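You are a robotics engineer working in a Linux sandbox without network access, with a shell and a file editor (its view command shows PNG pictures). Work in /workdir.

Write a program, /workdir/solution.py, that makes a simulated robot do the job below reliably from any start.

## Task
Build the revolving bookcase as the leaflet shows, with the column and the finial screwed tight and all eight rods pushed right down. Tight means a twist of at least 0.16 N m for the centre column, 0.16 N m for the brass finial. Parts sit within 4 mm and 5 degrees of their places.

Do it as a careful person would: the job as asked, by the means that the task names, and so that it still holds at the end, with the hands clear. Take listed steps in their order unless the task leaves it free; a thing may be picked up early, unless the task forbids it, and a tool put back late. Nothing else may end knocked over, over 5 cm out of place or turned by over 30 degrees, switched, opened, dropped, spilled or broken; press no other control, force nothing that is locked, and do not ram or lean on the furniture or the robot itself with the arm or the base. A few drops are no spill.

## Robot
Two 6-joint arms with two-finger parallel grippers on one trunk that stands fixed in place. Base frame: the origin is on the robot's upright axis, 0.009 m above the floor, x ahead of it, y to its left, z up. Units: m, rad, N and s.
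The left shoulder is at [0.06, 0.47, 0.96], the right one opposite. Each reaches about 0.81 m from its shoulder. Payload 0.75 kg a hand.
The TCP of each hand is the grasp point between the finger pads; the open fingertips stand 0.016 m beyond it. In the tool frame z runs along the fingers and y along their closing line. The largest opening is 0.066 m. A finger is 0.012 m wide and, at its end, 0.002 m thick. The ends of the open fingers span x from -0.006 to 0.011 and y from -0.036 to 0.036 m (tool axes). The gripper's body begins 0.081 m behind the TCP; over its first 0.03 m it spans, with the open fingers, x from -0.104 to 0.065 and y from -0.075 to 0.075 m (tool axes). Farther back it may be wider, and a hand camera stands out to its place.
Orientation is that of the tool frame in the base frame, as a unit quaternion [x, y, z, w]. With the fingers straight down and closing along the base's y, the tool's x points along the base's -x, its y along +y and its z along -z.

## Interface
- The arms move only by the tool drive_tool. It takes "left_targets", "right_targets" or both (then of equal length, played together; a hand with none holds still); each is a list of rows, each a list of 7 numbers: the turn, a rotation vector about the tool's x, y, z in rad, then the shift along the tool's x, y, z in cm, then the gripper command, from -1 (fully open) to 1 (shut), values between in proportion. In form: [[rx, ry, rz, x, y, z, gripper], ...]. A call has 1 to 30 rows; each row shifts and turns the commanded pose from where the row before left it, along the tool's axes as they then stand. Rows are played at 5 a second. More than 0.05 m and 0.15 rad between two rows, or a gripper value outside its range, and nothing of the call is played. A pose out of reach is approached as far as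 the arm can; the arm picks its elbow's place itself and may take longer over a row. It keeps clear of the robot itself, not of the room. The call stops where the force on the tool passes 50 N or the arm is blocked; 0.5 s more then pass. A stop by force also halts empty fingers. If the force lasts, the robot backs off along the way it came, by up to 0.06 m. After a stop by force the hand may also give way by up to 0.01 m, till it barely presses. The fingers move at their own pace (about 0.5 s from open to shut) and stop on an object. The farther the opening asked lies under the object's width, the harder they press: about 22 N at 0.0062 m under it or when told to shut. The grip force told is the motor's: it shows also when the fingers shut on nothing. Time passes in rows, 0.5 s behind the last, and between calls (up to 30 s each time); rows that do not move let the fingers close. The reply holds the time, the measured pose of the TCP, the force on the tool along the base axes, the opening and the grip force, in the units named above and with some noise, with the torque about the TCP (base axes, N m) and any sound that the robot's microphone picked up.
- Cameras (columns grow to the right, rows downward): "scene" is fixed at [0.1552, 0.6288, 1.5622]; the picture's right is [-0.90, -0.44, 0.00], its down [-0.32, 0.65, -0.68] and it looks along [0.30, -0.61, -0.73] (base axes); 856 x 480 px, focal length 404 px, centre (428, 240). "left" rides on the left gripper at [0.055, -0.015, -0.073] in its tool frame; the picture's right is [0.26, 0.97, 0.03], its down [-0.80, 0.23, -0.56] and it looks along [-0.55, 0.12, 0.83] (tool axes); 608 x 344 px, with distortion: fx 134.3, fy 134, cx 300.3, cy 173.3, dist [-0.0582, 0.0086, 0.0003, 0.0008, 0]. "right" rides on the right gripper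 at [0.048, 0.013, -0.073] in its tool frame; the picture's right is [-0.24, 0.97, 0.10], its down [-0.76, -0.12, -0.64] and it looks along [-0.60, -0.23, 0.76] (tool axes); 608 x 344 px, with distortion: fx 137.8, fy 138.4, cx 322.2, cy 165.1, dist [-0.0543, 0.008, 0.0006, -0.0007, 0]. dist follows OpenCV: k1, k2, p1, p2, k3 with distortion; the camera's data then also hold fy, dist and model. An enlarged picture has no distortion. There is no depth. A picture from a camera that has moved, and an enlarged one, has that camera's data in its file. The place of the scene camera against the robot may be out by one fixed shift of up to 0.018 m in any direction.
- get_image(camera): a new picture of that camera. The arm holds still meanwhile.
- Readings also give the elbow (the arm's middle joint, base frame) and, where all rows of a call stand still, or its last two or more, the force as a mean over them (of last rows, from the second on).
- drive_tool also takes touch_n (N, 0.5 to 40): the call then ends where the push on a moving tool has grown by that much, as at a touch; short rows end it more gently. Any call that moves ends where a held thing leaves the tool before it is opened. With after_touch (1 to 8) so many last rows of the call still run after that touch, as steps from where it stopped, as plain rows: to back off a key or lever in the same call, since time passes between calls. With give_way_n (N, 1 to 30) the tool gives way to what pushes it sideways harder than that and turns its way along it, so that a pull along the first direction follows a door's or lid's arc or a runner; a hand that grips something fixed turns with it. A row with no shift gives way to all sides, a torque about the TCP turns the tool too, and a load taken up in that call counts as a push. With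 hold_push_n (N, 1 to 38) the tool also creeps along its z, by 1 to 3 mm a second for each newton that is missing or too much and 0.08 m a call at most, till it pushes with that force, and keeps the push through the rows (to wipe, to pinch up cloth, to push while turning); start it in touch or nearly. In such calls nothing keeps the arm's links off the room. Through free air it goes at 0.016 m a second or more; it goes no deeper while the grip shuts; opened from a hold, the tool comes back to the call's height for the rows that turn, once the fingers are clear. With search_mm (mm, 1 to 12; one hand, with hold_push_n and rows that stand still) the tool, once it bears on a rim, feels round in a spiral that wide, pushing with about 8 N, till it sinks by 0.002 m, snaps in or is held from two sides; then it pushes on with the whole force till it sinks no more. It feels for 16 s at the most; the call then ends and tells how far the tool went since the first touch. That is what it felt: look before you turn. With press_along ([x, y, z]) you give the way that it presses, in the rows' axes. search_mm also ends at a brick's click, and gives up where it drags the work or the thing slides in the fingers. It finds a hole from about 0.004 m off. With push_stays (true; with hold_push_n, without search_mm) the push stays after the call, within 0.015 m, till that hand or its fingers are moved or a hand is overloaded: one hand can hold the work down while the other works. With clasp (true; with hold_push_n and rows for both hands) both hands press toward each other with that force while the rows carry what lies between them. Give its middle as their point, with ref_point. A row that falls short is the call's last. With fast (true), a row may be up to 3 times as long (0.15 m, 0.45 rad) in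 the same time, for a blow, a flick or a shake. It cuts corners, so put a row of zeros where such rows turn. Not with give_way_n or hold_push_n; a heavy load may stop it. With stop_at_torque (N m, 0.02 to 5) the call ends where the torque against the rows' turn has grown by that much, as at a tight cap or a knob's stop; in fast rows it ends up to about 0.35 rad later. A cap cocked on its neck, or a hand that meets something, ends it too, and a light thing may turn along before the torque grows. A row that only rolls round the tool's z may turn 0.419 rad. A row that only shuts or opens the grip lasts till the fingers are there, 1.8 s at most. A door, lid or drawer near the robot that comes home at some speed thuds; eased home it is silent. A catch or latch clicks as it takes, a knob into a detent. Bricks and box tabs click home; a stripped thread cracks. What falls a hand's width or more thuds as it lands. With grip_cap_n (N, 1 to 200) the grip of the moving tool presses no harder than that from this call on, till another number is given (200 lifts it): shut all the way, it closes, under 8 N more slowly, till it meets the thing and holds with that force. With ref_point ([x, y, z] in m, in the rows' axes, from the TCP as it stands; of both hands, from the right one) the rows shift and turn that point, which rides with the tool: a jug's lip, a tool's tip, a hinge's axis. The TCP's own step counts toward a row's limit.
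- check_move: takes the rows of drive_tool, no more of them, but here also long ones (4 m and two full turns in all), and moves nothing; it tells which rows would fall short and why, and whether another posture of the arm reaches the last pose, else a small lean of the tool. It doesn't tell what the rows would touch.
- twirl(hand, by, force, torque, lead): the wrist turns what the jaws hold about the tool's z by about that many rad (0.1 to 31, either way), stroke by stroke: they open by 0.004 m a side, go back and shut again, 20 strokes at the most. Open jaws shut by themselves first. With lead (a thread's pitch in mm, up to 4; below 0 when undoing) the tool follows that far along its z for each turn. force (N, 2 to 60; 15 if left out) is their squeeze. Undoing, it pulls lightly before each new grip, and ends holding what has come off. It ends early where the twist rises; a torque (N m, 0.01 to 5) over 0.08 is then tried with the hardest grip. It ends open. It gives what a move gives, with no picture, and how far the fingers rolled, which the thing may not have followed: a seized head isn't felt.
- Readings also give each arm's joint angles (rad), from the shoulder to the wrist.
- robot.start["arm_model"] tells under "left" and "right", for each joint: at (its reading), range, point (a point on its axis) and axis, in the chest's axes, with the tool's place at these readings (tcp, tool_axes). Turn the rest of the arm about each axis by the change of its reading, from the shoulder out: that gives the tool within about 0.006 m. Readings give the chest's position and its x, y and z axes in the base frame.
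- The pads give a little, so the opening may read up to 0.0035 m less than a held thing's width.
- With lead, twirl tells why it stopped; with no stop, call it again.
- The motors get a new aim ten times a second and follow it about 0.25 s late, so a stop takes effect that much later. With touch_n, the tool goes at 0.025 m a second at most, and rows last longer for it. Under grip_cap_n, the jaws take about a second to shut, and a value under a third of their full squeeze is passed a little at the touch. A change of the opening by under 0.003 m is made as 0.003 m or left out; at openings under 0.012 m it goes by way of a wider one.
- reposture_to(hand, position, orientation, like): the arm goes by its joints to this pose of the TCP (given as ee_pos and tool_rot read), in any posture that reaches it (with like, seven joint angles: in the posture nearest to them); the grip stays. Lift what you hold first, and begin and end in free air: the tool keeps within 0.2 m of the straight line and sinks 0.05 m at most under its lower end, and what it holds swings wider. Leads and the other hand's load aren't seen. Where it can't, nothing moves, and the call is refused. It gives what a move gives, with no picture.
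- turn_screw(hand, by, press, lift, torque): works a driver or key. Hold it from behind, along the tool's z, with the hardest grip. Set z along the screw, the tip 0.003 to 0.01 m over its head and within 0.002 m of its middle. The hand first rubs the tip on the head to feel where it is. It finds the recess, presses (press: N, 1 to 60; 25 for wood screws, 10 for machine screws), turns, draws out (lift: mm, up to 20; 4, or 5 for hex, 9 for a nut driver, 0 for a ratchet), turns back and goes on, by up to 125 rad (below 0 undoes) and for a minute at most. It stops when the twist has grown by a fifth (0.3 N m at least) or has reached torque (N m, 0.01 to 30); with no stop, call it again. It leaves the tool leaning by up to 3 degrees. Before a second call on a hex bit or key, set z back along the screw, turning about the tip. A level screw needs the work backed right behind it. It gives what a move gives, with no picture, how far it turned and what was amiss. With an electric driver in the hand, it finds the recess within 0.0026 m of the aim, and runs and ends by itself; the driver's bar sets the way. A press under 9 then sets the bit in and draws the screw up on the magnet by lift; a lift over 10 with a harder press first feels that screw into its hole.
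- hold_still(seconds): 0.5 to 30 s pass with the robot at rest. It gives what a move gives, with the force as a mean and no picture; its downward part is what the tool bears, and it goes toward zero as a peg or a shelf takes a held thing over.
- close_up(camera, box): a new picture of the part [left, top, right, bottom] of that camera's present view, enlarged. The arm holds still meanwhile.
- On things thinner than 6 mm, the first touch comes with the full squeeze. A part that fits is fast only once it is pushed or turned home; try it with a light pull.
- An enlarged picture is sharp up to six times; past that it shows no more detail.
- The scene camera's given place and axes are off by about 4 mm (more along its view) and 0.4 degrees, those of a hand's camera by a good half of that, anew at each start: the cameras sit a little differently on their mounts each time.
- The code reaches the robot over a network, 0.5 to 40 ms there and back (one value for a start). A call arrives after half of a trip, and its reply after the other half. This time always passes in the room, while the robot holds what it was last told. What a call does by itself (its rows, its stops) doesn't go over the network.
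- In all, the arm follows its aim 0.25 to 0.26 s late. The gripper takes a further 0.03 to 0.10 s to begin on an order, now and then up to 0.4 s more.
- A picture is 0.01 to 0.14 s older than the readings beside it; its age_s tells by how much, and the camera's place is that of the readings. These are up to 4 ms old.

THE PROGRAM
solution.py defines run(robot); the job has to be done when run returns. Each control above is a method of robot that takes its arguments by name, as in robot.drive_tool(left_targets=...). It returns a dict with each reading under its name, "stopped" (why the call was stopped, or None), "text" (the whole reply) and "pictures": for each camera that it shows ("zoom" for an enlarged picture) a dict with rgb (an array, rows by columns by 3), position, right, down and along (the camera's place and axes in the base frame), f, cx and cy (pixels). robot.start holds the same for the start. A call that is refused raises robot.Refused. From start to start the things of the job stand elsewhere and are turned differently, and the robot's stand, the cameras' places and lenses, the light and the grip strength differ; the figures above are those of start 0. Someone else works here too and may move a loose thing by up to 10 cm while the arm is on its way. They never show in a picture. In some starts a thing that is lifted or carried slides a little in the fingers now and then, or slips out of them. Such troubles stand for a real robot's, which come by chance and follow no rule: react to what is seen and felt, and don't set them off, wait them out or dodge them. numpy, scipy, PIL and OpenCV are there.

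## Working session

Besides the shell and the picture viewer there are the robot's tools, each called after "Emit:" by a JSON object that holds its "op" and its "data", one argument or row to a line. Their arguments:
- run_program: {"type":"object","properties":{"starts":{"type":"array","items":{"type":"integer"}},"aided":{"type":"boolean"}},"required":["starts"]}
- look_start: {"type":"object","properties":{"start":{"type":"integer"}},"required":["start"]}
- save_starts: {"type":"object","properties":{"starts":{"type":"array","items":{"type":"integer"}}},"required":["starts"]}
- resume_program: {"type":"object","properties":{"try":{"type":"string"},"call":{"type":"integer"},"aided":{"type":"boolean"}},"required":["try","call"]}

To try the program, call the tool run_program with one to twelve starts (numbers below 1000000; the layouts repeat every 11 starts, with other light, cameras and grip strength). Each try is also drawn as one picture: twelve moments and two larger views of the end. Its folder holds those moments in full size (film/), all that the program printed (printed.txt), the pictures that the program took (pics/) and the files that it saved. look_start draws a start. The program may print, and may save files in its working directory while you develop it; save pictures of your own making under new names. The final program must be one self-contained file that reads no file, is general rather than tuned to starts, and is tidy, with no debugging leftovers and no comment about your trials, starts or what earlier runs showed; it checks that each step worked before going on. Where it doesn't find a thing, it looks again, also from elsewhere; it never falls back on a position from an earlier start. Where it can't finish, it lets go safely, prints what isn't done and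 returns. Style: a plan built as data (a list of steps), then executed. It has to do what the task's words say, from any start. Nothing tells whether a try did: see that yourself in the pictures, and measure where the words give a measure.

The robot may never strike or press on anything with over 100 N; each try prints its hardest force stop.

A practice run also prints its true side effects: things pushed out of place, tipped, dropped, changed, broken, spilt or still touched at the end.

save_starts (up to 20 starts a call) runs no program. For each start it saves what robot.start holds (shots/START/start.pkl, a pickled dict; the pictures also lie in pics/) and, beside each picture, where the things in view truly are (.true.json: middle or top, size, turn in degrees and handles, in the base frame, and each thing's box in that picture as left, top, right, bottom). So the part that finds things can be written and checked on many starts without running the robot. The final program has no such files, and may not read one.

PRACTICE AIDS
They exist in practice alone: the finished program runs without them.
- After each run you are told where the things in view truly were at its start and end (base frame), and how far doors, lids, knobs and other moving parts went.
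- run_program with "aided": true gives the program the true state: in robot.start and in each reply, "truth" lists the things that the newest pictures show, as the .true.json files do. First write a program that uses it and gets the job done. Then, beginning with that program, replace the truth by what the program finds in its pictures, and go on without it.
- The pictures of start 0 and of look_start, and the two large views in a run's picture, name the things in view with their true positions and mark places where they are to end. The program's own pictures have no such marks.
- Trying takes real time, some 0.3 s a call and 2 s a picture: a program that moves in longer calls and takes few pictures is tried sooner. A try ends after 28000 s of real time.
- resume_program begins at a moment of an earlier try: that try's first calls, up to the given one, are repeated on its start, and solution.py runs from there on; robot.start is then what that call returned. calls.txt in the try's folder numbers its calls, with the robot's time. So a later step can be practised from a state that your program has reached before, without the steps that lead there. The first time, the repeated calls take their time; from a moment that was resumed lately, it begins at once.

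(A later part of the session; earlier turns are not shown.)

```bash
cd /workdir && cat src/b_tree.py src/d_kin.py src/e_arm.py
```

```text
# ---------------------------------------------------------------- poses and the doubt about them

def twists(frame, point):
    """How a point shifts and turns, in world axes, per shift and turn of the frame along its own axes."""
    axes = frame[:3, :3]
    return np.block([[axes, np.cross(axes.T, point - frame[:3, 3]).T], [np.zeros((3, 3)), axes]])


def spread(shift, angle):
    """Standard deviations of a pose, from mm and degrees."""
    return np.r_[np.broadcast_to(shift, 3) * MM, np.broadcast_to(angle, 3) * DEG]


class Node:
    """A frame that rides on a parent."""

    def __init__(self, offset, parent=None):
        self.offset, self.parent, self.slot = offset, parent, None

    @property
    def frame(self):
        return self.offset if self.parent is None else self.parent.frame @ self.offset

    @property
    def place(self):
        return self.frame[:3, 3].copy()

    @property
    def axis(self):
        return self.frame[:3, 2].copy()

    @property
    def yaw(self):
        return bearing(self.frame[:3, 0])

    def motions(self, point):
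        return twists(self.frame, point)

    def correct(self, step):
        self.offset = self.offset @ pose(step[:3], turn(step[3:]))


class Body(Node):
    """A shape at a pose."""

    def __init__(self, kind, frame=np.eye(4), size=1.0):
        super().__init__(frame)
        self.kind, self.size, self.shapes, self.outline = kind, size, SHAPES[kind], CORNERS[kind]

    def twin(self, frame, growth=0.0):
        other = copy.copy(self)
        other.offset, other.parent, other.slot, other.size = frame, None, None, self.size * (1 + growth)
        return other

    def filled(self, places):
        """A twin of a holder, in one piece with the parts that stand at the given places in it."""
        other = self.twin(self.frame)
        other.shapes = self.shapes + [Moved(SHAPES[HOLDERS[self.kind][0]][0], place) for place in places]
        other.outline = np.concatenate([shape.corners() for shape in other.shapes])
        return other

    def at(self, points):
        return apply(self.frame, np.asarray(points, float) * self.size * MM)

    def local(self, points):
        return apply(inverse(self.frame), points) / (self.size * MM)

    def corners(self):
        return self.at(self.outline)

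    def ball(self):
        """Middle and radius of a sphere around the body."""
        low, high = self.outline.min(0), self.outline.max(0)
        return self.at((low + high) / 2), norm(high - low) / 2 * self.size * MM

    def distance(self, points):
        local = self.local(points)
        return np.min([shape.distance(local) for shape in self.shapes], axis=0) * self.size * MM

    def seat(self, frame):
        """The world pose of a frame that is given in the body's own mm."""
        return self.frame @ pose(frame[:3, 3] * self.size * MM, frame[:3, :3])


class Belief:
    """One Kalman filter over the kit's size, the arms' and cameras' calibration and the poses of all parts."""

    def __init__(self):
        self.size, self.nodes = 1.0, []
        self.covariance = np.array([[0.04 ** 2]])

    def add(self, node, deviations):
        count = len(self.covariance)
        node.slot = slice(count, count + len(deviations))
        self.covariance = np.pad(self.covariance, (0, len(deviations)))
        self.nodes.append(node)
        self.reset(node, deviations)
        return node

    def reset(self, node, deviations):
        self.covariance[node.slot, :] = self.covariance[:, node.slot] = 0
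        self.covariance[node.slot, node.slot] = np.diag(np.square(deviations))

    def jacobian(self, node, point):
        out = np.zeros((6, len(self.covariance)))
        while node is not None:
            if node.slot is not None:
                out[:, node.slot] = node.motions(point)
            node = node.parent
        return out

    def loosen(self, node, deviations, about=None):
        """Adds doubt along and about the axes of the given frame."""
        about = node.frame if about is None else about
        root = np.linalg.solve(node.motions(node.place), twists(about, node.place)) * deviations
        self.covariance[node.slot, node.slot] += root @ root.T

    def put(self, node, parent, frame, deviations, about=None):
        """Starts afresh on a node's pose."""
        node.parent, node.offset = parent, inverse(parent.frame) @ frame
        if node.slot is None:
            self.add(node, np.zeros(6))
        self.reset(node, np.zeros(6))
        self.loosen(node, deviations, about)

    def attach(self, node, parent):
        """Lets a node ride on another parent, keeping all that is known of its pose."""
        frame, point = node.frame, node.place
        change = np.eye(len(self.covariance))
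        change[node.slot] = np.linalg.solve(node.motions(point), self.jacobian(node, point) - self.jacobian(parent, point))
        self.covariance = change @ self.covariance @ change.T
        node.parent, node.offset = parent, inverse(parent.frame) @ frame

    def relation(self, node, other, point):
        """Jacobian and covariance of a node's shift at a point, its turn and its growth, against another node."""
        rows = np.vstack([self.jacobian(node, point) - self.jacobian(other, point), np.eye(1, len(self.covariance))])
        return rows, rows @ self.covariance @ rows.T

    def doubt(self, node, other, point):
        return np.sqrt(np.abs(np.diag(self.relation(node, other, point)[1])[:6]))

    def sighting(self, body, camera):
        """As relation, with the error that any one picture of the body has."""
        rows, covariance = self.relation(body, camera, body.place)
        corners = body.corners()
        middle, length = corners.mean(0), np.ptp(corners, axis=0).max()
        error = 0.15 * MM + 0.2 * MM * norm(middle - camera.place)
        root = np.eye(7)
        root[:6, :6] = twists(pose(middle), body.place)
        root[:3, 6] = body.place - middle
        root = root * np.r_[[error] * 3, [2 * error / length] * 3, 2.5 * error / length]
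        return rows, covariance + root @ root.T

    def absorb(self, fit):
        """Takes a fit into account."""
        body, camera = fit.body, fit.view.camera
        seen, done = inverse(fit.view.frame) @ fit.found.frame, 0
        for _ in range(3):
            rows, covariance = self.sighting(body, camera)
            error = np.r_[gap(camera.frame @ seen, body.frame), fit.found.size / body.size - 1]
            gain = self.covariance @ rows.T @ np.linalg.inv(np.eye(7) + fit.information @ covariance)
            step = gain @ (fit.gradient + fit.information @ (error + (rows * done).sum(1)))
            self.correct(step - done)
            done = step
        self.covariance -= gain @ fit.information @ rows @ self.covariance
        self.covariance = (self.covariance + self.covariance.T) / 2
        fit.view.frame = camera.frame

    def correct(self, step):
        self.size *= 1 + step[0]
        for node in self.nodes:
            node.correct(step[node.slot])
            if isinstance(node, Body):
                node.size = self.size


# ---------------------------------------------------------------- arm kinematics

UPPER_ARM, FOREARM, HAND_LENGTH, ELBOW_BEND = 0.30585, 0.3, 0.1998, 0.196
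POINTING_DOWN = np.diag([-1.0, 1.0, -1.0])
TOOL_AT_ZERO = turn(-EY * np.pi / 2) @ POINTING_DOWN
JOINT_RANGE = np.array([[-2.4, -1.2, 0.42, -2.6, 0.3, -2.9], [2.4, 1.17, 2.6, 2.6, 2.14, 2.9]])


def rotations(axis, angles):
    """Rotation matrices about the x, y or z axis (0, 1, 2) for an array of angles."""
    out = np.zeros(np.shape(angles) + (3, 3))
    i, j = (axis + 1) % 3, (axis + 2) % 3
    out[..., axis, axis] = 1
    out[..., i, i] = out[..., j, j] = np.cos(angles)
    out[..., j, i] = np.sin(angles)
    out[..., i, j] = -np.sin(angles)
    return out


def attitude(towards, lean=0.0, roll=0.0):
    """Tool axes with the fingers pointing down, leaned towards a bearing and then rolled."""
    return rotations(2, towards) @ rotations(1, -np.asarray(lean)) @ POINTING_DOWN @ rotations(2, roll)


class Linkage(Node):
    """An arm's geometry. Its corrections are six joint offsets and a shift and turn of its base."""

    def __init__(self, shoulder):
        super().__init__(np.eye(4))
        self.base, self.zero, self.joints = pose(shoulder), np.zeros(6), np.zeros(6)

    def chain(self, joints):
        """Elbows, joint axes and tool poses for an array of joint readings."""
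        q = np.moveaxis(joints + self.zero, -1, 0)
        waist = self.base[:3, :3] @ rotations(2, q[0])
        fore = waist @ rotations(1, q[1] + q[2] - np.pi / 2)
        hand = fore @ rotations(0, q[3]) @ rotations(1, q[4])
        elbow = self.base[:3, 3] + UPPER_ARM * (waist @ rotations(1, q[1] + ELBOW_BEND))[..., 2]
        tool = np.zeros(q.shape[1:] + (4, 4))
        tool[..., :3, :3] = hand @ rotations(0, q[5]) @ TOOL_AT_ZERO
        tool[..., :3, 3] = elbow + FOREARM * fore[..., 0] + HAND_LENGTH * hand[..., 0]
        tool[..., 3, 3] = 1
        return elbow, np.stack([waist[..., 2], waist[..., 1], waist[..., 1], fore[..., 0], hand[..., 1], hand[..., 0]], -2), tool

    def forward(self, joints):
        return self.chain(joints)[2]

    def solve(self, tool):
        """Joint readings for an array of tool poses; not a number where out of reach."""
        tool = inverse(self.base) @ tool
        x, y, z = np.moveaxis(tool[..., :3, 3] - HAND_LENGTH * tool[..., :3, 2], -1, 0)
        square = x * x + y * y + z * z
        with np.errstate(invalid="ignore"):
            lift = np.arccos((UPPER_ARM ** 2 + square - FOREARM ** 2) / (2 * UPPER_ARM * np.sqrt(square)))
            elbow = np.pi + ELBOW_BEND - np.arccos((UPPER_ARM ** 2 + FOREARM ** 2 - square) / (2 * UPPER_ARM * FOREARM))
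        waist, shoulder = np.arctan2(y, x), np.arctan2(np.hypot(x, y), z) - lift - ELBOW_BEND
        fore = rotations(2, waist) @ rotations(1, shoulder + elbow - np.pi / 2)
        m = np.swapaxes(fore, -1, -2) @ tool[..., :3, :3] @ TOOL_AT_ZERO.T
        return np.stack([waist, shoulder, elbow, np.arctan2(m[..., 1, 0], -m[..., 2, 0]),
                         np.arccos(np.clip(m[..., 0, 0], -1, 1)), np.arctan2(m[..., 0, 1], m[..., 0, 2])], -1) - self.zero

    def jacobian(self, joints, point):
        elbow, axes, tool = self.chain(joints)
        pivots = np.array([self.base[:3, 3]] * 2 + [elbow] + [apply(tool, -HAND_LENGTH * EZ)] * 3)
        return np.vstack([np.cross(axes, point - pivots).T, axes.T])

    def read(self, joints):
        self.joints, self.offset = joints, self.forward(joints)

    def motions(self, point):
        return np.hstack([self.jacobian(self.joints, point), twists(self.base, point)])

    def correct(self, step):
        self.zero = self.zero + step[:6]
        self.base = self.base @ pose(step[6:9], turn(step[9:]))
        self.read(self.joints)


# ---------------------------------------------------------------- cameras and arms

PLAY = np.array([2.7, 19, 6, 2, 4, 3.5]) * 1e-3
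STIFFNESS = np.array([200.0, 300, 230, 80, 100, 20])
WIDEST = 66 * MM
TREMOR = spread(0.2, 0.05)
FINGER_BALLS = MM * np.array([(3, 2, 11, 5.5), (2, 6, 0, 8), (1, 10, -14, 12), (-8, 13, -31, 12), (8, 13, -31, 12),
                              (-15, 16, -50, 13), (16, 16, -50, 13), (0, 16, -66, 16)])
HAND_BALLS = MM * np.array([(0, y, -91, 22) for y in (-57, -28, 0, 28, 57)]
                           + [(-88, 0, -117, 32), (-40, 0, -112, 28), (0, 0, -125, 33), (0, 0, -165, 42), (0, 0, -200, 40)])


class Setback(Exception):
    """Something went wrong that another try may mend."""


def picture_frame(picture):
    return pose(picture["position"], squared_up([picture["right"], picture["down"], picture["along"]]))


class Camera(Node):
    def __init__(self, name, picture, offset, parent=None):
        super().__init__(offset, parent)
        self.name, self.gains = name, colour_cast(picture["rgb"])
        self.f, self.centre = float(picture["f"]), np.array([picture["cx"], picture["cy"]], float)
        self.size, self.barrel = np.array(picture["rgb"].shape[1::-1]), picture.get("dist", (0, 0))[:2]

    def pixels(self, points):
        local = apply(inverse(self.frame), points)
        flat = local[:, :2] / np.maximum(local[:, 2:], np.linalg.norm(local[:, :2], axis=1, keepdims=True) / 3)
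        square = (flat ** 2).sum(1, keepdims=True)
        return self.centre + self.f * flat * (1 + self.barrel[0] * square + self.barrel[1] * square ** 2)

    def box(self, points, margin):
        """The part of the picture that holds the points with a margin in metres, or None."""
        padded = (np.asarray(points)[:, None] + margin * np.r_[np.eye(3), -np.eye(3)]).reshape(-1, 3)
        pixels = self.pixels(padded).clip(np.maximum(self.centre - 1.3 * self.f, 0), np.minimum(self.centre + 1.3 * self.f, self.size))
        if np.ptp(pixels, axis=0).min() < 2:
            return None
        half = np.maximum(np.ptp(pixels, axis=0), self.size / 6) / 2
        middle = np.clip((pixels.min(0) + pixels.max(0)) / 2, half, self.size - half)
        return [int(round(v)) for v in (*(middle - half), *(middle + half))]


class Arm:
    """Drives one arm. Its joints are soft and trail their aim, so every aim leads by the play and the sag."""

    def __init__(self, robot, name, belief):
        self.robot, self.name, self.belief = robot, name, belief
        self.side = 1 if name == "left" else -1
        self.shoulder = np.array([0.06, 0.47 * self.side, 0.96])
        self.nominal = Linkage(self.shoulder)
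        self.linkage = belief.add(Linkage(self.shoulder), np.r_[0.015, 0.012, 0.012, 0.04, 0.035, 0.05, spread(5, [0.3, 0.3, 0])])
        self.tool = belief.add(Node(np.eye(4), self.linkage), TREMOR)
        picture = robot.start["pictures"][name]
        read = pose(robot.start[name + "_ee_pos"], Rotation.from_quat(robot.start[name + "_tool_rot"]).as_matrix())
        self.mount = inverse(read) @ picture_frame(picture)
        self.camera = belief.add(Camera(name, picture, self.mount, self.tool), spread(2.5, 0.3))
        self.gaze = self.mount[:3, :3] @ unit([0, -min(0.55, 95 / self.camera.f), 1])
        self.read(robot.start)
        self.aim, self.opening, self.load = self.joints, WIDEST, None

    @property
    def joints(self):
        return self.linkage.joints

    def read(self, reply):
        axes = Rotation.from_quat(reply[self.name + "_tool_rot"]).as_matrix()
        self.read_pose(pose(reply[self.name + "_ee_pos"], axes))
        self.width = float(reply[self.name + "_gripper_width"])
        self.force = np.array(reply.get(self.name + "_mean force", reply[self.name + "_ft_force"]), float)
        self.tool.offset = np.eye(4)
        self.belief.reset(self.tool, TREMOR)

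    def read_pose(self, frame):
        joints = self.nominal.solve(frame)
        if np.isfinite(joints).all():
            self.linkage.read(joints)

    def balls(self, joints, opening):
        """Middles and radii of spheres that cover the arm, fingers first, for rows of joints."""
        elbow, _, tool = self.linkage.chain(joints)
        one = FINGER_BALLS + [0, opening / 2, 0, 0]
        hand = np.vstack([one, one * [1, -1, 1, 1], HAND_BALLS, np.r_[self.mount[:3, 3] - 6 * MM * EZ, 15 * MM]])
        middles = np.einsum("nij,mj->nmi", tool[:, :3, :3], hand[:, :3]) + tool[:, None, :3, 3]
        wrist, share = tool[:, :3, 3] - HAND_LENGTH * tool[:, :3, 2], np.arange(6)[:, None] / 6
        links = [elbow[:, None] + share * (end - elbow)[:, None] for end in (wrist, self.shoulder)]
        return np.concatenate([middles] + links, 1), np.r_[hand[:, 3], np.full(12, 0.042)]

    def bodies(self):
        """The arm as shapes that hide things from a camera; the hand comes first."""
        tool, elbow = self.tool.frame, self.linkage.chain(self.joints)[0]
        wrist = apply(tool, -HAND_LENGTH * EZ)
        return [Body("finger", tool @ pose(EY * self.width / 2)), Body("thumb", tool @ pose(-EY * self.width / 2)), Body("palm", tool),
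                Body("link", pose(wrist, swing(EZ, unit(elbow - wrist)))), Body("link", pose(self.shoulder - 0.3 * EZ)),
                Body("link", pose(self.shoulder, swing(EZ, unit(elbow - self.shoulder))))]

    @property
    def levers(self):
        """How the tool shifts for each joint's turn."""
        return self.linkage.jacobian(self.joints, self.tool.place)[:3]

    @property
    def push(self):
        """The force with which the tool bears down, as the shoulder feels it."""
        return self.levers[:, 1] @ self.force / self.levers[2, 1]

    def follow(self, path, trust=0.6, stride=6 * MM):
        """Passes through rows of joints. Where they come to rest tells, as far as trusted, where the aim really lies."""
        firm = np.maximum(1 - 3e-3 / PLAY, 0)
        lead = np.clip((self.aim - self.joints) / PLAY, -firm, firm)
        start, before, aims = self.joints, self.joints, []
        for joints in path:
            moving = np.abs(joints - before) > 0.5e-3
            lead, before = np.where(moving, np.sign(joints - before), lead), np.where(moving, joints, before)
            aims += [start + lead * PLAY] * (not aims) + [joints + lead * PLAY]
        self.send(aims + aims[-1:] * 2, stride)
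        slack = np.where((self.joints - start) * lead > 1.5e-3, lead, np.clip((self.aim - self.joints) / PLAY, -1, 1))
        self.aim = self.aim + trust * (self.joints + slack * PLAY - self.aim)

    def send(self, aims, stride=6 * MM, **options):
        rows, frame = [], self.nominal.forward(self.aim)
        for aim in aims:
            self.aim = np.clip(aim, JOINT_RANGE[0] - [0.1, 0.1, 0.14, 0.1, 0.1, 0.06], JOINT_RANGE[1] + 0.04)
            step = gap(self.nominal.forward(self.aim), frame)
            count = 1 + int(max(norm(step[:3]) / stride, norm(step[3:]) / 0.145))
            for _ in range(count):
                shift, spin = (step / count).reshape(2, 3) @ frame[:3, :3]
                rows.append([float(v) for v in (*spin, *(100 * shift), np.clip(1 - 2 * self.opening / WIDEST, -1, 1))])
                frame = nudged(frame, step / count)
        for first in range(0, len(rows), 30):
            reply = self.robot.drive_tool(**{self.name + "_targets": rows[first:first + 30]}, **options)
            self.read(reply)
            if reply["stopped"]:
                self.aim = self.joints
                raise Setback(reply["stopped"])

    def glide(self, goal, pace=5 * MM, free=True):
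        """Moves the tool along a straight line."""
        start = self.tool.frame
        step = gap(goal, start)
        count = 1 + int(max(norm(step[:3]), 0.15 * norm(step[3:])) / pace)
        path = self.linkage.solve(np.array([nudged(start, step * k / count) for k in range(1, count + 1)]))
        if not np.isfinite(path).all():
            raise Setback("a pose is out of reach")
        self.follow(path, 0.6 * free)

    def miss(self, goal, point=None):
        """How far a point that rides with the tool is from where the goal would have it."""
        point = self.tool.place if point is None else point
        return apply(goal @ inverse(self.tool.frame), point) - point

    def settle(self, goal, tolerance=2 * MM, rider=None):
        """Glides to a pose in free air and corrects until the tool, or a node that rides on it, is there."""
        calm = self.push
        for attempt in range(6):
            self.glide(goal)
            if self.push > calm + 12:
                self.ease()
                raise Setback("the hand came down on something")
            if norm(self.miss(goal, rider and rider.place) * [1, 1, 0.5]) < tolerance * (1 + 0.15 * attempt):
                return

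    def trim(self, rider, target, drop=0.0, tolerance=0.35 * MM):
        """Leaves the wrist still and lines a rider up so that the shoulder alone drops it onto the target."""
        for attempt in range(14):
            levers = self.linkage.jacobian(self.joints, rider.place)[:3, :3]
            turns = np.linalg.solve(levers, target + drop * levers[:, 1] / levers[2, 1] - rider.place)
            errors = np.abs(turns) * np.linalg.norm(levers - np.outer(levers[:, 1], levers[2] / levers[2, 1]), axis=0)
            wanted = errors > tolerance * (1 + 0.08 * attempt)
            rise = rider.place[2] + wanted[2] * turns[2] * levers[2, 2] - target[2] - drop
            wanted[1], turns[1] = abs(rise) > 1.5 * MM + 0.2 * drop, -rise / levers[2, 1]
            if not wanted.any():
                return
            self.follow([self.joints + np.r_[turns * wanted, 0, 0, 0]])

    def sink(self, goal, force=8.0, swinging=False):
        """Goes down to a pose in short stages, or by the shoulder alone to its height; tells whether nothing stopped it."""
        calm, height = self.push, self.tool.place[2]
        while self.tool.place[2] > goal[2, 3] + 0.5 * MM:
            give = self.levers[2, 1] ** 2 / STIFFNESS[1]
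            if self.push > calm + force or self.tool.place[2] - height > 12 * MM + 1.5 * force * give:
                return False
            height -= np.clip(self.tool.place[2] - goal[2, 3], 3 * give, 10 * give)
            if swinging:
                self.follow([self.joints + np.eye(6)[1] * (height - self.tool.place[2]) / self.levers[2, 1]], 0, 2 * MM)
            else:
                self.glide(shifted(goal, (height - goal[2, 3]) * EZ), 3 * MM, free=False)
        return True

    def ease(self):
        """Takes all strain off the joints."""
        self.send([self.joints] * 2)

    def jaws(self, opening):
        self.opening = opening
        self.send([self.aim] * 4)
```

```bash
cd /workdir && cat src/c_vision.py src/f_scene.py
```

```text
# ---------------------------------------------------------------- pictures and edges

def ramp(value, zero, one):
    return np.clip((value - zero) / (one - zero), 0, 1)


def tones(rgb):
    """Log brightness, redness (red over green) and yellowness (green over blue)."""
    logs = np.log(rgb + np.float32(8))
    return np.log(rgb.mean(-1) + np.float32(8)), logs[..., 0] - logs[..., 1], logs[..., 1] - logs[..., 2]


def likeness(material, bright, red, yellow):
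    """How well tones suit a material, from 0 to 1."""
    if material == RED:
        return ramp(red, 0.1, 0.24) * ramp(red - 0.8 * yellow, -0.06, 0.08)
    if material == OAK:
        return ramp(red + yellow, 0.25, 0.5) * ramp(red - yellow, 0.2, 0.04)
    if material == BRASS:
        return ramp(yellow, 0.22, 0.5) * ramp(yellow - red, 0.08, 0.3)
    if material == PINE:
        return ramp(red + yellow, 0.15, 0.32) * ramp(red - yellow, 0.12, 0.0)
    if material == IRON:
        return ramp(red, 0.12, 0.04) * ramp(yellow, 0.35, 0.2)
    return ramp(np.abs(red) + np.abs(yellow), 0.6, 0.3)


def colour_cast(rgb):
    """The gains that make the picture's greyish parts grey."""
    pixels = cv2.resize(rgb, None, fx=0.25, fy=0.25, interpolation=cv2.INTER_AREA).reshape(-1, 3).astype(np.float32)
    bright, red, yellow = tones(pixels)
    usable = (bright > np.log(40)) & (bright < np.log(190))
    centre = np.zeros(2)
    for width in (0.25, 0.15, 0.1, 0.07):
        near = usable & (np.hypot(red - centre[0], yellow - centre[1]) < width)
        if near.sum() > 50:
            centre = np.array([np.median(red[near]), np.median(yellow[near])])
    return np.exp([-centre[0], 0, centre[1]]).astype(np.float32)


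class View:
    """An undistorted picture and the estimated pose of its camera."""

    def __init__(self, picture, camera):
        self.rgb = cv2.GaussianBlur(picture["rgb"].astype(np.float32), (0, 0), 0.7) * camera.gains
        self.f, self.centre = float(picture["f"]), np.array([picture["cx"], picture["cy"]], float) - 0.5
        self.size = np.array(self.rgb.shape[1::-1])
        self.frame, self.camera = camera.frame, camera
        self.blurred = {1: self.rgb}

    def project(self, points):
        local = apply(inverse(self.frame), points)
        return self.f * local[..., :2] / np.maximum(local[..., 2:], 1e-3) + self.centre

    def rays(self, pixels):
        flat = (np.asarray(pixels, float) - self.centre) / self.f
        return unit(np.concatenate([flat, np.ones_like(flat[..., :1])], -1) @ self.frame[:3, :3].T)

    def on_level(self, pixels, height):
        rays = self.rays(pixels)
        return self.frame[:3, 3] + rays * (height - self.frame[2, 3]) / np.minimum(rays[..., 2:], -1e-3)

    def shows(self, pixels, margin=2):
        return ((pixels > margin) & (pixels < self.size - 1 - margin)).all(-1)

    def sample(self, pixels, coarse=1):
        if coarse not in self.blurred:
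            self.blurred[coarse] = cv2.GaussianBlur(self.rgb, (0, 0), 0.55 * coarse)
        grid = pixels.reshape(len(pixels), -1, 2).astype(np.float32)
        out = cv2.remap(self.blurred[coarse], grid, None, cv2.INTER_LINEAR, borderMode=cv2.BORDER_REPLICATE)
        return out.reshape(*pixels.shape[:-1], 3)


def cast_rays(eye, rays, bodies):
    """The distance and the material at which each ray first meets one of the bodies."""
    reach, material = np.full(len(rays), np.inf), np.full(len(rays), -1)
    for body in bodies:
        middle, radius = body.ball()
        if not (np.linalg.norm(np.cross(rays, middle - eye), axis=1) < radius).any():
            continue
        local_eye, local_rays = body.local(eye), rays @ body.frame[:3, :3] / (body.size * MM)
        for shape in body.shapes:
            distance, found = shape.hit(local_eye, local_rays)
            material = np.where(distance < reach, found, material)
            reach = np.minimum(reach, distance)
    return reach, material


class Edges:
    """The edges of a body that a view should show, and how well the picture bears them out nearby."""

    def __init__(self, view, body, others, spacing=6.0):
        eye = view.frame[:3, 3]
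        corners = body.corners()
        distance = max(norm(corners.mean(0) - eye), 0.05)
        step = min(spacing * distance / view.f, np.ptp(corners, axis=0).max() / 12) / MM
        shapes = body.shapes + MARKS.get(body.kind, [])
        rows = np.concatenate([np.zeros((0, 11))] + [row for shape in shapes for row in shape.edges(body.local(eye), step)])
        rows = rows[view.shows(view.project(body.at(rows[:, :3])), 4)]
        points = body.at(rows[:, :3])
        pixels = view.project(points)
        along = unit(view.project(body.at(rows[:, :3] + 0.1 * rows[:, 3:6])) - pixels)
        across = along[:, ::-1] * [1, -1]
        outward = view.project(body.at(rows[:, :3] + 0.1 * rows[:, 6:9])) - pixels
        across *= np.where((across * outward).sum(1) < 0, -1, 1)[:, None]
        depth = np.linalg.norm(points - eye, axis=1)
        beside = view.rays(pixels + 2 * across)
        own, behind = cast_rays(eye, beside, [body])
        foreign, backdrop = cast_rays(eye, beside, others)
        front = np.minimum(cast_rays(eye, unit(points - eye), [body])[0] + 4 * MM,
                           cast_rays(eye, view.rays(pixels - 2 * across), others)[0])
        backdrop = np.where(own < foreign, behind, backdrop)
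        kind = np.where((rows[:, 9] == OUTLINE) & (backdrop == rows[:, 10]), CREASE, rows[:, 9])
        seen = (front > depth - 2 * MM) & (foreign > depth - 3 * MM - 6 * depth / view.f)
        self.view = view
        self.points, self.pixels, self.across = points[seen], pixels[seen], across[seen]
        self.kind, self.material = kind[seen], rows[seen, 10]

    def __len__(self):
        return len(self.points)

    def thinned(self, count):
        """A few of the edge samples, spread over the outline."""
        rows = np.flatnonzero(self.kind == self.kind.min())
        rows = rows[np.linspace(0, len(rows) - 1, count).astype(int)]
        few = copy.copy(self)
        few.points, few.across, few.kind, few.material = self.points[rows], self.across[rows], self.kind[rows], self.material[rows]
        return few

    def jacobian(self, origin):
        """Pixels that each edge moves outward per shift, turn about the origin and growth of the body."""
        local = apply(inverse(self.view.frame), self.points)
        slope = np.c_[self.across, -(self.across * local[:, :2]).sum(1) / local[:, 2]] * self.view.f / local[:, 2:]
        slope, lever = slope @ self.view.frame[:3, :3].T, self.points - origin
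        return np.c_[slope, np.cross(lever, slope), (lever * slope).sum(1)]

    def contrast(self, inner, outer):
        """Scores from 0 to 1 how well pairs of tones, in one row for each edge sample, suit the two sides of its edge."""
        score = np.zeros(inner.shape[1:], np.float32)
        for material in np.unique(self.material):
            rows = self.material == material
            within, beyond, kind = inner[:, rows], outer[:, rows], self.kind[rows, None]
            shade, redder, yellower = within - beyond
            tint = np.hypot(redder, 0.7 * yellower)
            if material == IRON:
                outline = 0.6 * np.maximum(-shade, 0.4 * shade) + 1.5 * tint
            elif material == STEEL:
                outline = np.hypot(0.5 * shade, tint)
            else:
                outline = np.hypot(0.2 * shade, tint) * (1 - 0.7 * likeness(material, *beyond))
            strength = np.where(kind == OUTLINE, outline, 0.4 * np.where(kind == RIM, np.maximum(shade, 0), np.abs(shade)))
            score[rows] = likeness(material, *within) * strength ** 2 / (strength ** 2 + 0.13 ** 2)
        return score

    def scan(self, reach):
        """Scores every offset, up to reach pixels across each edge, as the edge's true place."""
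        coarse = int(np.clip(np.ceil(reach / 28), 1, 6))
        half = int(np.ceil(reach / coarse))
        offsets = np.arange(-half - 3, half + 4) * coarse
        along = self.across[:, ::-1] * [1, -1]
        line = self.pixels[:, None] + offsets[:, None] * self.across[:, None]
        strips = self.view.sample(line[:, None] + (np.array([-1.5, 0, 1.5]) * coarse)[:, None, None] * along[:, None, None], coarse)
        rgb = strips.mean(1)
        tone, middle = np.array(tones(rgb)), np.s_[:, 3:-3]
        score = self.contrast(tone[..., 1:-5], tone[..., 5:-1])
        slope = np.linalg.norm(rgb[:, 2:] - rgb[:, :-2], axis=-1)
        sideways = np.linalg.norm(strips[:, 2] - strips[:, 0], axis=-1)[middle] / 1.5
        score *= ramp(sideways / (slope[:, 2:-2] + 3), 1.0, 0.5) * self.view.shows(line[middle])
        self.offsets, self.score, self.slope, self.coarse = offsets[3:-3], score, slope[:, 1:-1], coarse

    def match(self, width):
        """The best offset within about width pixels for each edge sample, and its score."""
        before, here, after = self.slope[:, :-2], self.slope[:, 1:-1], self.slope[:, 2:]
        score = self.score * ((here >= before) & (here >= after))
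        best = (score * np.exp(-0.5 * (self.offsets / width) ** 2)).argmax(1)
        pick = np.arange(len(best)), best
        bend = np.minimum(before[pick] + after[pick] - 2 * here[pick], -1e-6)
        return self.offsets[best] + self.coarse * np.clip(0.5 * (before[pick] - after[pick]) / bend, -0.5, 0.5), score[pick]


class Fit:
    """Fits a body to a view, within the given covariance of its shift, turn and growth against the camera."""

    def __init__(self, view, body, others, covariance):
        self.view, self.body, self.others = view, body, others
        values, vectors = np.linalg.eigh(covariance)
        self.root = vectors * np.sqrt(np.maximum(values, 1e-14))
        self.guess = np.zeros(7)
        self.information, self.gradient = np.zeros((7, 7)), np.zeros(7)
        self.support, self.count = 0.0, 0
        spread = self.search()
        if spread:
            for width in np.geomspace(max(spread, 2.5), 1.5, 4):
                self.refine(width)
        self.found = self.placed()
        self.surprise = norm(self.guess)

    def placed(self):
        step = self.root @ self.guess
        return self.body.twin(nudged(self.body.frame, step[:6]), step[6])

    def search(self):
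        """Narrows down the pose by sampling; returns the pixels of doubt that are left, or 0 if nothing shows."""
        edges = Edges(self.view, self.body, self.others, 9.0)
        if len(edges) < 6:
            return 0
        moves = edges.jacobian(self.body.place) @ self.root
        doubt = np.percentile(np.linalg.norm(moves, axis=1), 90)
        edges.scan(np.clip(3.5 * doubt, 6, 160))
        random = np.random.default_rng(0)
        mean, root = np.zeros(7), 1.3 * np.eye(7)
        for blur in np.geomspace(max(0.5 * doubt, 1.5), max(0.06 * doubt, 1.2), 6) / edges.coarse:
            score = cv2.GaussianBlur(cv2.dilate(edges.score, np.ones((1, int(blur) * 2 + 1))), (int(blur) * 4 + 3, 1), 0.7 * blur)
            trials = mean + random.standard_normal((500, 7)) @ root.T
            index = np.rint((moves @ trials.T - edges.offsets[0]) / edges.coarse).astype(int)
            total = np.take_along_axis(score, index.clip(0, score.shape[1] - 1), 1).mean(0) - 0.004 * (trials ** 2).sum(1)
            best = trials[np.argsort(-total)[:40]]
            mean, root = best[:20].mean(0), np.linalg.cholesky(1.3 * np.cov(best.T) + 1e-6 * np.eye(7))
        self.guess = best[0]
        return max(0.12 * doubt, 2.0)

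    def refine(self, width):
        body = self.placed()
        edges = Edges(self.view, body, self.others)
        self.count = len(edges)
        if not self.count:
            self.support = 0.0
            return
        edges.scan(2.5 * width)
        offsets, score = edges.match(width)
        jacobian = edges.jacobian(body.place)
        moves, step = jacobian @ self.root, np.zeros(7)
        trust = np.where((edges.kind == CREASE) | (edges.material == STEEL), 0.3, 1.0)
        for _ in range(4):
            weight = trust * score / (1 + ((offsets - moves @ step) / (0.6 * width)) ** 2) ** 2
            step = np.linalg.solve(moves.T @ (moves * weight[:, None]) + np.eye(7), moves.T @ (weight * offsets) - self.guess)
        self.guess = self.guess + step
        rest = offsets - moves @ step
        self.information, self.gradient = jacobian.T @ (jacobian * weight[:, None]), jacobian.T @ (weight * rest)
        slack = 1.0 + 0.25 * MM * self.view.f / norm(edges.points.mean(0) - self.view.frame[:3, 3])
        self.support = np.average((np.abs(rest) < slack) * ramp(score, 0.1, 0.35), weights=trust)


def sweep(view, body, others, reach, step):
    """Slides a body level, up to reach each way, and returns the best score and the pose that gets it."""
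    middle, radius = body.ball()
    zoom = view.f / norm(middle - view.frame[:3, 3])
    edges = Edges(view, body, [], 0.5 * radius * zoom)
    if len(edges) < 10:
        return 0.0, body.frame
    ticks = np.arange(-reach, reach, step)
    shifts = np.stack(np.meshgrid(ticks, ticks, [0]), -1).reshape(-1, 3)
    for some, keep in ((edges.thinned(16), 60), (edges, 12)):
        pixels = view.project(some.points[:, None] + shifts)
        across = max(0.7 * step * zoom, 1.5) * some.across[:, None]
        inner, outer = (np.array(tones(view.sample(pixels + side * across))) for side in (-1, 1))
        score = np.average(some.contrast(inner, outer) * view.shows(pixels), 0, np.where(some.kind == OUTLINE, 1, 0.1))
        best = np.argsort(-score)[:keep]
        shifts, score = shifts[best], score[best]
    for other in others:
        score *= other.distance(middle + shifts) > 3 * MM
    return score.max(), shifted(body.frame, shifts[score.argmax()])


# ---------------------------------------------------------------- what is where

TRUSTED = 0.55
WORK_AREA = np.array([[0.19, -0.66], [0.71, 0.58]])
SLID = spread([12, 12, 0.3], [0, 0, 6])


def rest_poses(kind):
    """The ways a kind of part may rest on the table, with its middle over the origin."""
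    def around(frame, span, step):
        return [upright((0, 0, 0), angle * DEG) @ frame for angle in range(0, span, step)]

    if kind in ("shelf", "top"):
        return around(np.eye(4), 90, 10)
    if kind in HOLDERS:
        return around(np.eye(4), 180, 10)
    if kind == "column":
        return [np.eye(4)] + around(pose([-70 * MM, 0, 17.8 * MM], turn(EY * np.pi / 2)), 360, 12)
    return [np.eye(4)]


class Scene:
    """The estimate of the arms, the cameras and the parts, and the ways of looking at them."""

    def __init__(self, robot):
        self.robot, self.belief, self.parts = robot, Belief(), []
        self.arms = [Arm(robot, name, self.belief) for name in ("left", "right")]
        picture = robot.start["pictures"]["scene"]
        self.camera = self.belief.add(Camera("scene", picture, picture_frame(picture)), spread(10, 0.4))
        self.table = self.belief.add(Node(pose([0, 0, 0.738])), spread([0, 0, 8], 0))
        self.plinth = Body("plinth", np.eye(4))

    @property
    def height(self):
        return self.table.place[2]

    def other(self, arm):
        return self.arms[arm is self.arms[0]]

    def every(self, kind):
        return [part for part in self.parts if part.kind == kind]

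    def the(self, kind):
        return self.every(kind)[0]

    def put(self, part, parent, frame, deviations, about=None):
        part.size = self.belief.size
        self.belief.put(part, parent, frame, deviations, about)
        if part not in self.parts:
            self.parts.append(part)

    def rest(self, part, frame, deviations):
        """Notes that a part rests on the table."""
        corners = part.twin(frame).corners()
        lowest = corners[:, 2].min() if tilt(frame) < 0.1 else frame[2, 3] - np.abs(part.outline[:, 0]).max() * part.size * MM
        self.put(part, self.table, shifted(frame, (self.height - lowest) * EZ), deviations, pose(corners.mean(0)))

    def screens(self, camera, *without):
        """All that may stand between a camera and a part."""
        robot = [body for arm in self.arms for body in arm.bodies()[:3 if camera is arm.camera else None]]
        return [part for part in self.parts if part not in without] + robot + [self.plinth]

    def view(self, camera, points, margin=10 * MM):
        """A close-up of some points, or None if they are out of the camera's sight."""
        box = camera.box(points, margin)
        if box is None:
            return None
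        picture = self.robot.close_up(camera=camera.name, box=box)["pictures"]["zoom"]
        for arm in self.arms:
            if camera is arm.camera:
                arm.read_pose(picture_frame(picture) @ inverse(arm.mount))
        return View(picture, camera)

    def fit(self, view, part):
        return Fit(view, part, self.screens(view.camera, part), self.belief.sighting(part, view.camera)[1])

    def observe(self, view, part, leeway=None):
        """Updates a part from a view, and returns the share of its edges that were found; None if it is hidden.

        The leeway (node, deviations, frame) tells what may have moved if the part is not where it was."""
        fit = view and self.fit(view, part)
        if not fit or fit.count < 14:
            return None
        if leeway and (fit.support < 0.75 or fit.surprise > 5):
            before = self.belief.covariance.copy()
            self.belief.loosen(*leeway)
            wider = self.fit(view, part)
            if wider.count >= 14 and wider.support > max(fit.support + (0.12 if fit.surprise < 5 else -0.02), TRUSTED):
                fit = wider
            else:
                self.belief.covariance = before
        if fit.support < TRUSTED or fit.surprise > 6:
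            return min(fit.support, TRUSTED - 0.01)
        self.belief.absorb(fit)
        return fit.support

    def look(self, camera, part, leeway=None):
        doubt = self.belief.doubt(part, camera, part.place)[:3].max()
        return self.observe(self.view(camera, part.corners(), 10 * MM + 2.5 * doubt), part, leeway)

    def tiles(self, camera, area=WORK_AREA):
        """Close-ups that cover an area, each with the middles of the cells that it shows."""
        counts = np.ceil(np.ptp(area, axis=0) / 0.262).astype(int)
        xs, ys = (low + (np.arange(count) + 0.5) * (high - low) / count for low, high, count in zip(*area, counts))
        rows = [np.array([[x, y, self.height] for x in xs]) for y in ys]
        corners = np.array([[x, y, z] for x in (-0.15, 0.15) for y in (-0.22, 0.22) for z in (0, 0.12)])
        views = [(self.view(camera, (cells[:, None] + corners).reshape(-1, 3)), cells) for cells in rows]
        return [(view, cells) for view, cells in views if view]

    def search(self, sought, tiles):
        """The best fit of a body that rests anywhere in the tiles, borne out by a close-up; else None."""
        step = np.clip(0.07 * sought.ball()[1], 3 * MM, 6 * MM if sought.kind == "stand" else 10 * MM)
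        hits = [(*sweep(view, sought.twin(shifted(frame, cell)), self.parts, 0.135, step), view)
                for view, cells in tiles for cell in cells for frame in rest_poses(sought.kind)]
        growth = 0.008 + np.sqrt(self.belief.covariance[0, 0])

        def refit(view, frame, reach):
            part = sought.twin(frame)
            root = np.diag(np.r_[np.zeros(6), growth])
            root[:6, :6] = twists(pose(part.ball()[0]), part.place) * spread([reach / MM, reach / MM, 0.5], [0, 0, 5])
            return Fit(view, part, self.screens(view.camera), root @ root.T)

        rough = [(score, refit(view, frame, step)) for score, frame, view in sorted(hits, key=lambda hit: -hit[0])[:10]]
        rough = [fit for score, fit in sorted(rough, key=lambda pair: -pair[0] - pair[1].support) if fit.count >= 20]
        close = []
        for fit in rough[:5]:
            if fit.support > max(0.4, rough[0].support - 0.2) and all(norm(fit.found.place - c.body.place) > 0.012 for c in close):
                view = self.view(fit.view.camera, fit.found.corners(), 15 * MM)
                close += [refit(view, fit.found.frame, 3 * MM)] if view else []
        return max((fit for fit in close if fit.support > TRUSTED and fit.count >= 30), key=lambda fit: fit.support, default=None)

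    def bare_table(self):
        """Points, 2 cm apart, well within the plain and unbroken surface on which the parts lie."""
        grid = np.stack(np.meshgrid(np.arange(0.17, 0.72, 0.004), np.arange(-0.8, 0.8, 0.004), [self.height]), -1)[:, :, 0]
        points, eye, shape = grid.reshape(-1, 3), self.camera.place, grid.shape[:2]
        view = self.view(self.camera, points[::37])
        tone = np.stack(tones(cv2.GaussianBlur(view.sample(view.project(grid)), (0, 0), 0.8)), -1)

        def grown(mask, cells):
            return cv2.dilate(mask.astype(np.uint8), cv2.getStructuringElement(cv2.MORPH_ELLIPSE, (2 * cells + 1,) * 2)) > 0

        def within(outline):
            hull = ConvexHull(outline[:, :2]).equations
            return (grid[..., :2] @ hull[:, :2].T + hull[:, 2]).max(-1) < 0

        amid = within(np.concatenate([part.corners() for part in self.parts]))
        hidden = grown(np.isfinite(cast_rays(eye, unit(points - eye), self.screens(self.camera))[0]).reshape(shape), 3)
        plain = (np.abs(tone - np.median(tone[amid & ~hidden], 0)) < [0.6, 0.1, 0.12]).all(-1) & view.shows(view.project(grid))
        smooth = (cv2.morphologyEx(tone, cv2.MORPH_GRADIENT, np.ones((3, 3))) < [0.13, 0.05, 0.06]).all(-1)
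        patches = cv2.connectedComponents((~grown(hidden | ~plain | ~smooth, 2)).astype(np.uint8), connectivity=4)[1]
        wide = np.isin(patches, patches[~grown(patches == 0, 9)])
        surface = grown(np.isin(patches, patches[~grown(~amid, 5) | grown(amid, 14) & wide]) & (patches > 0), 2)
        known = within(grid[surface | amid]) & (surface | amid | plain & ~hidden | grown(hidden, 2) & grown(amid, 8))
        return grid[::5, ::5][~grown(~known, 7)[::5, ::5]]
```

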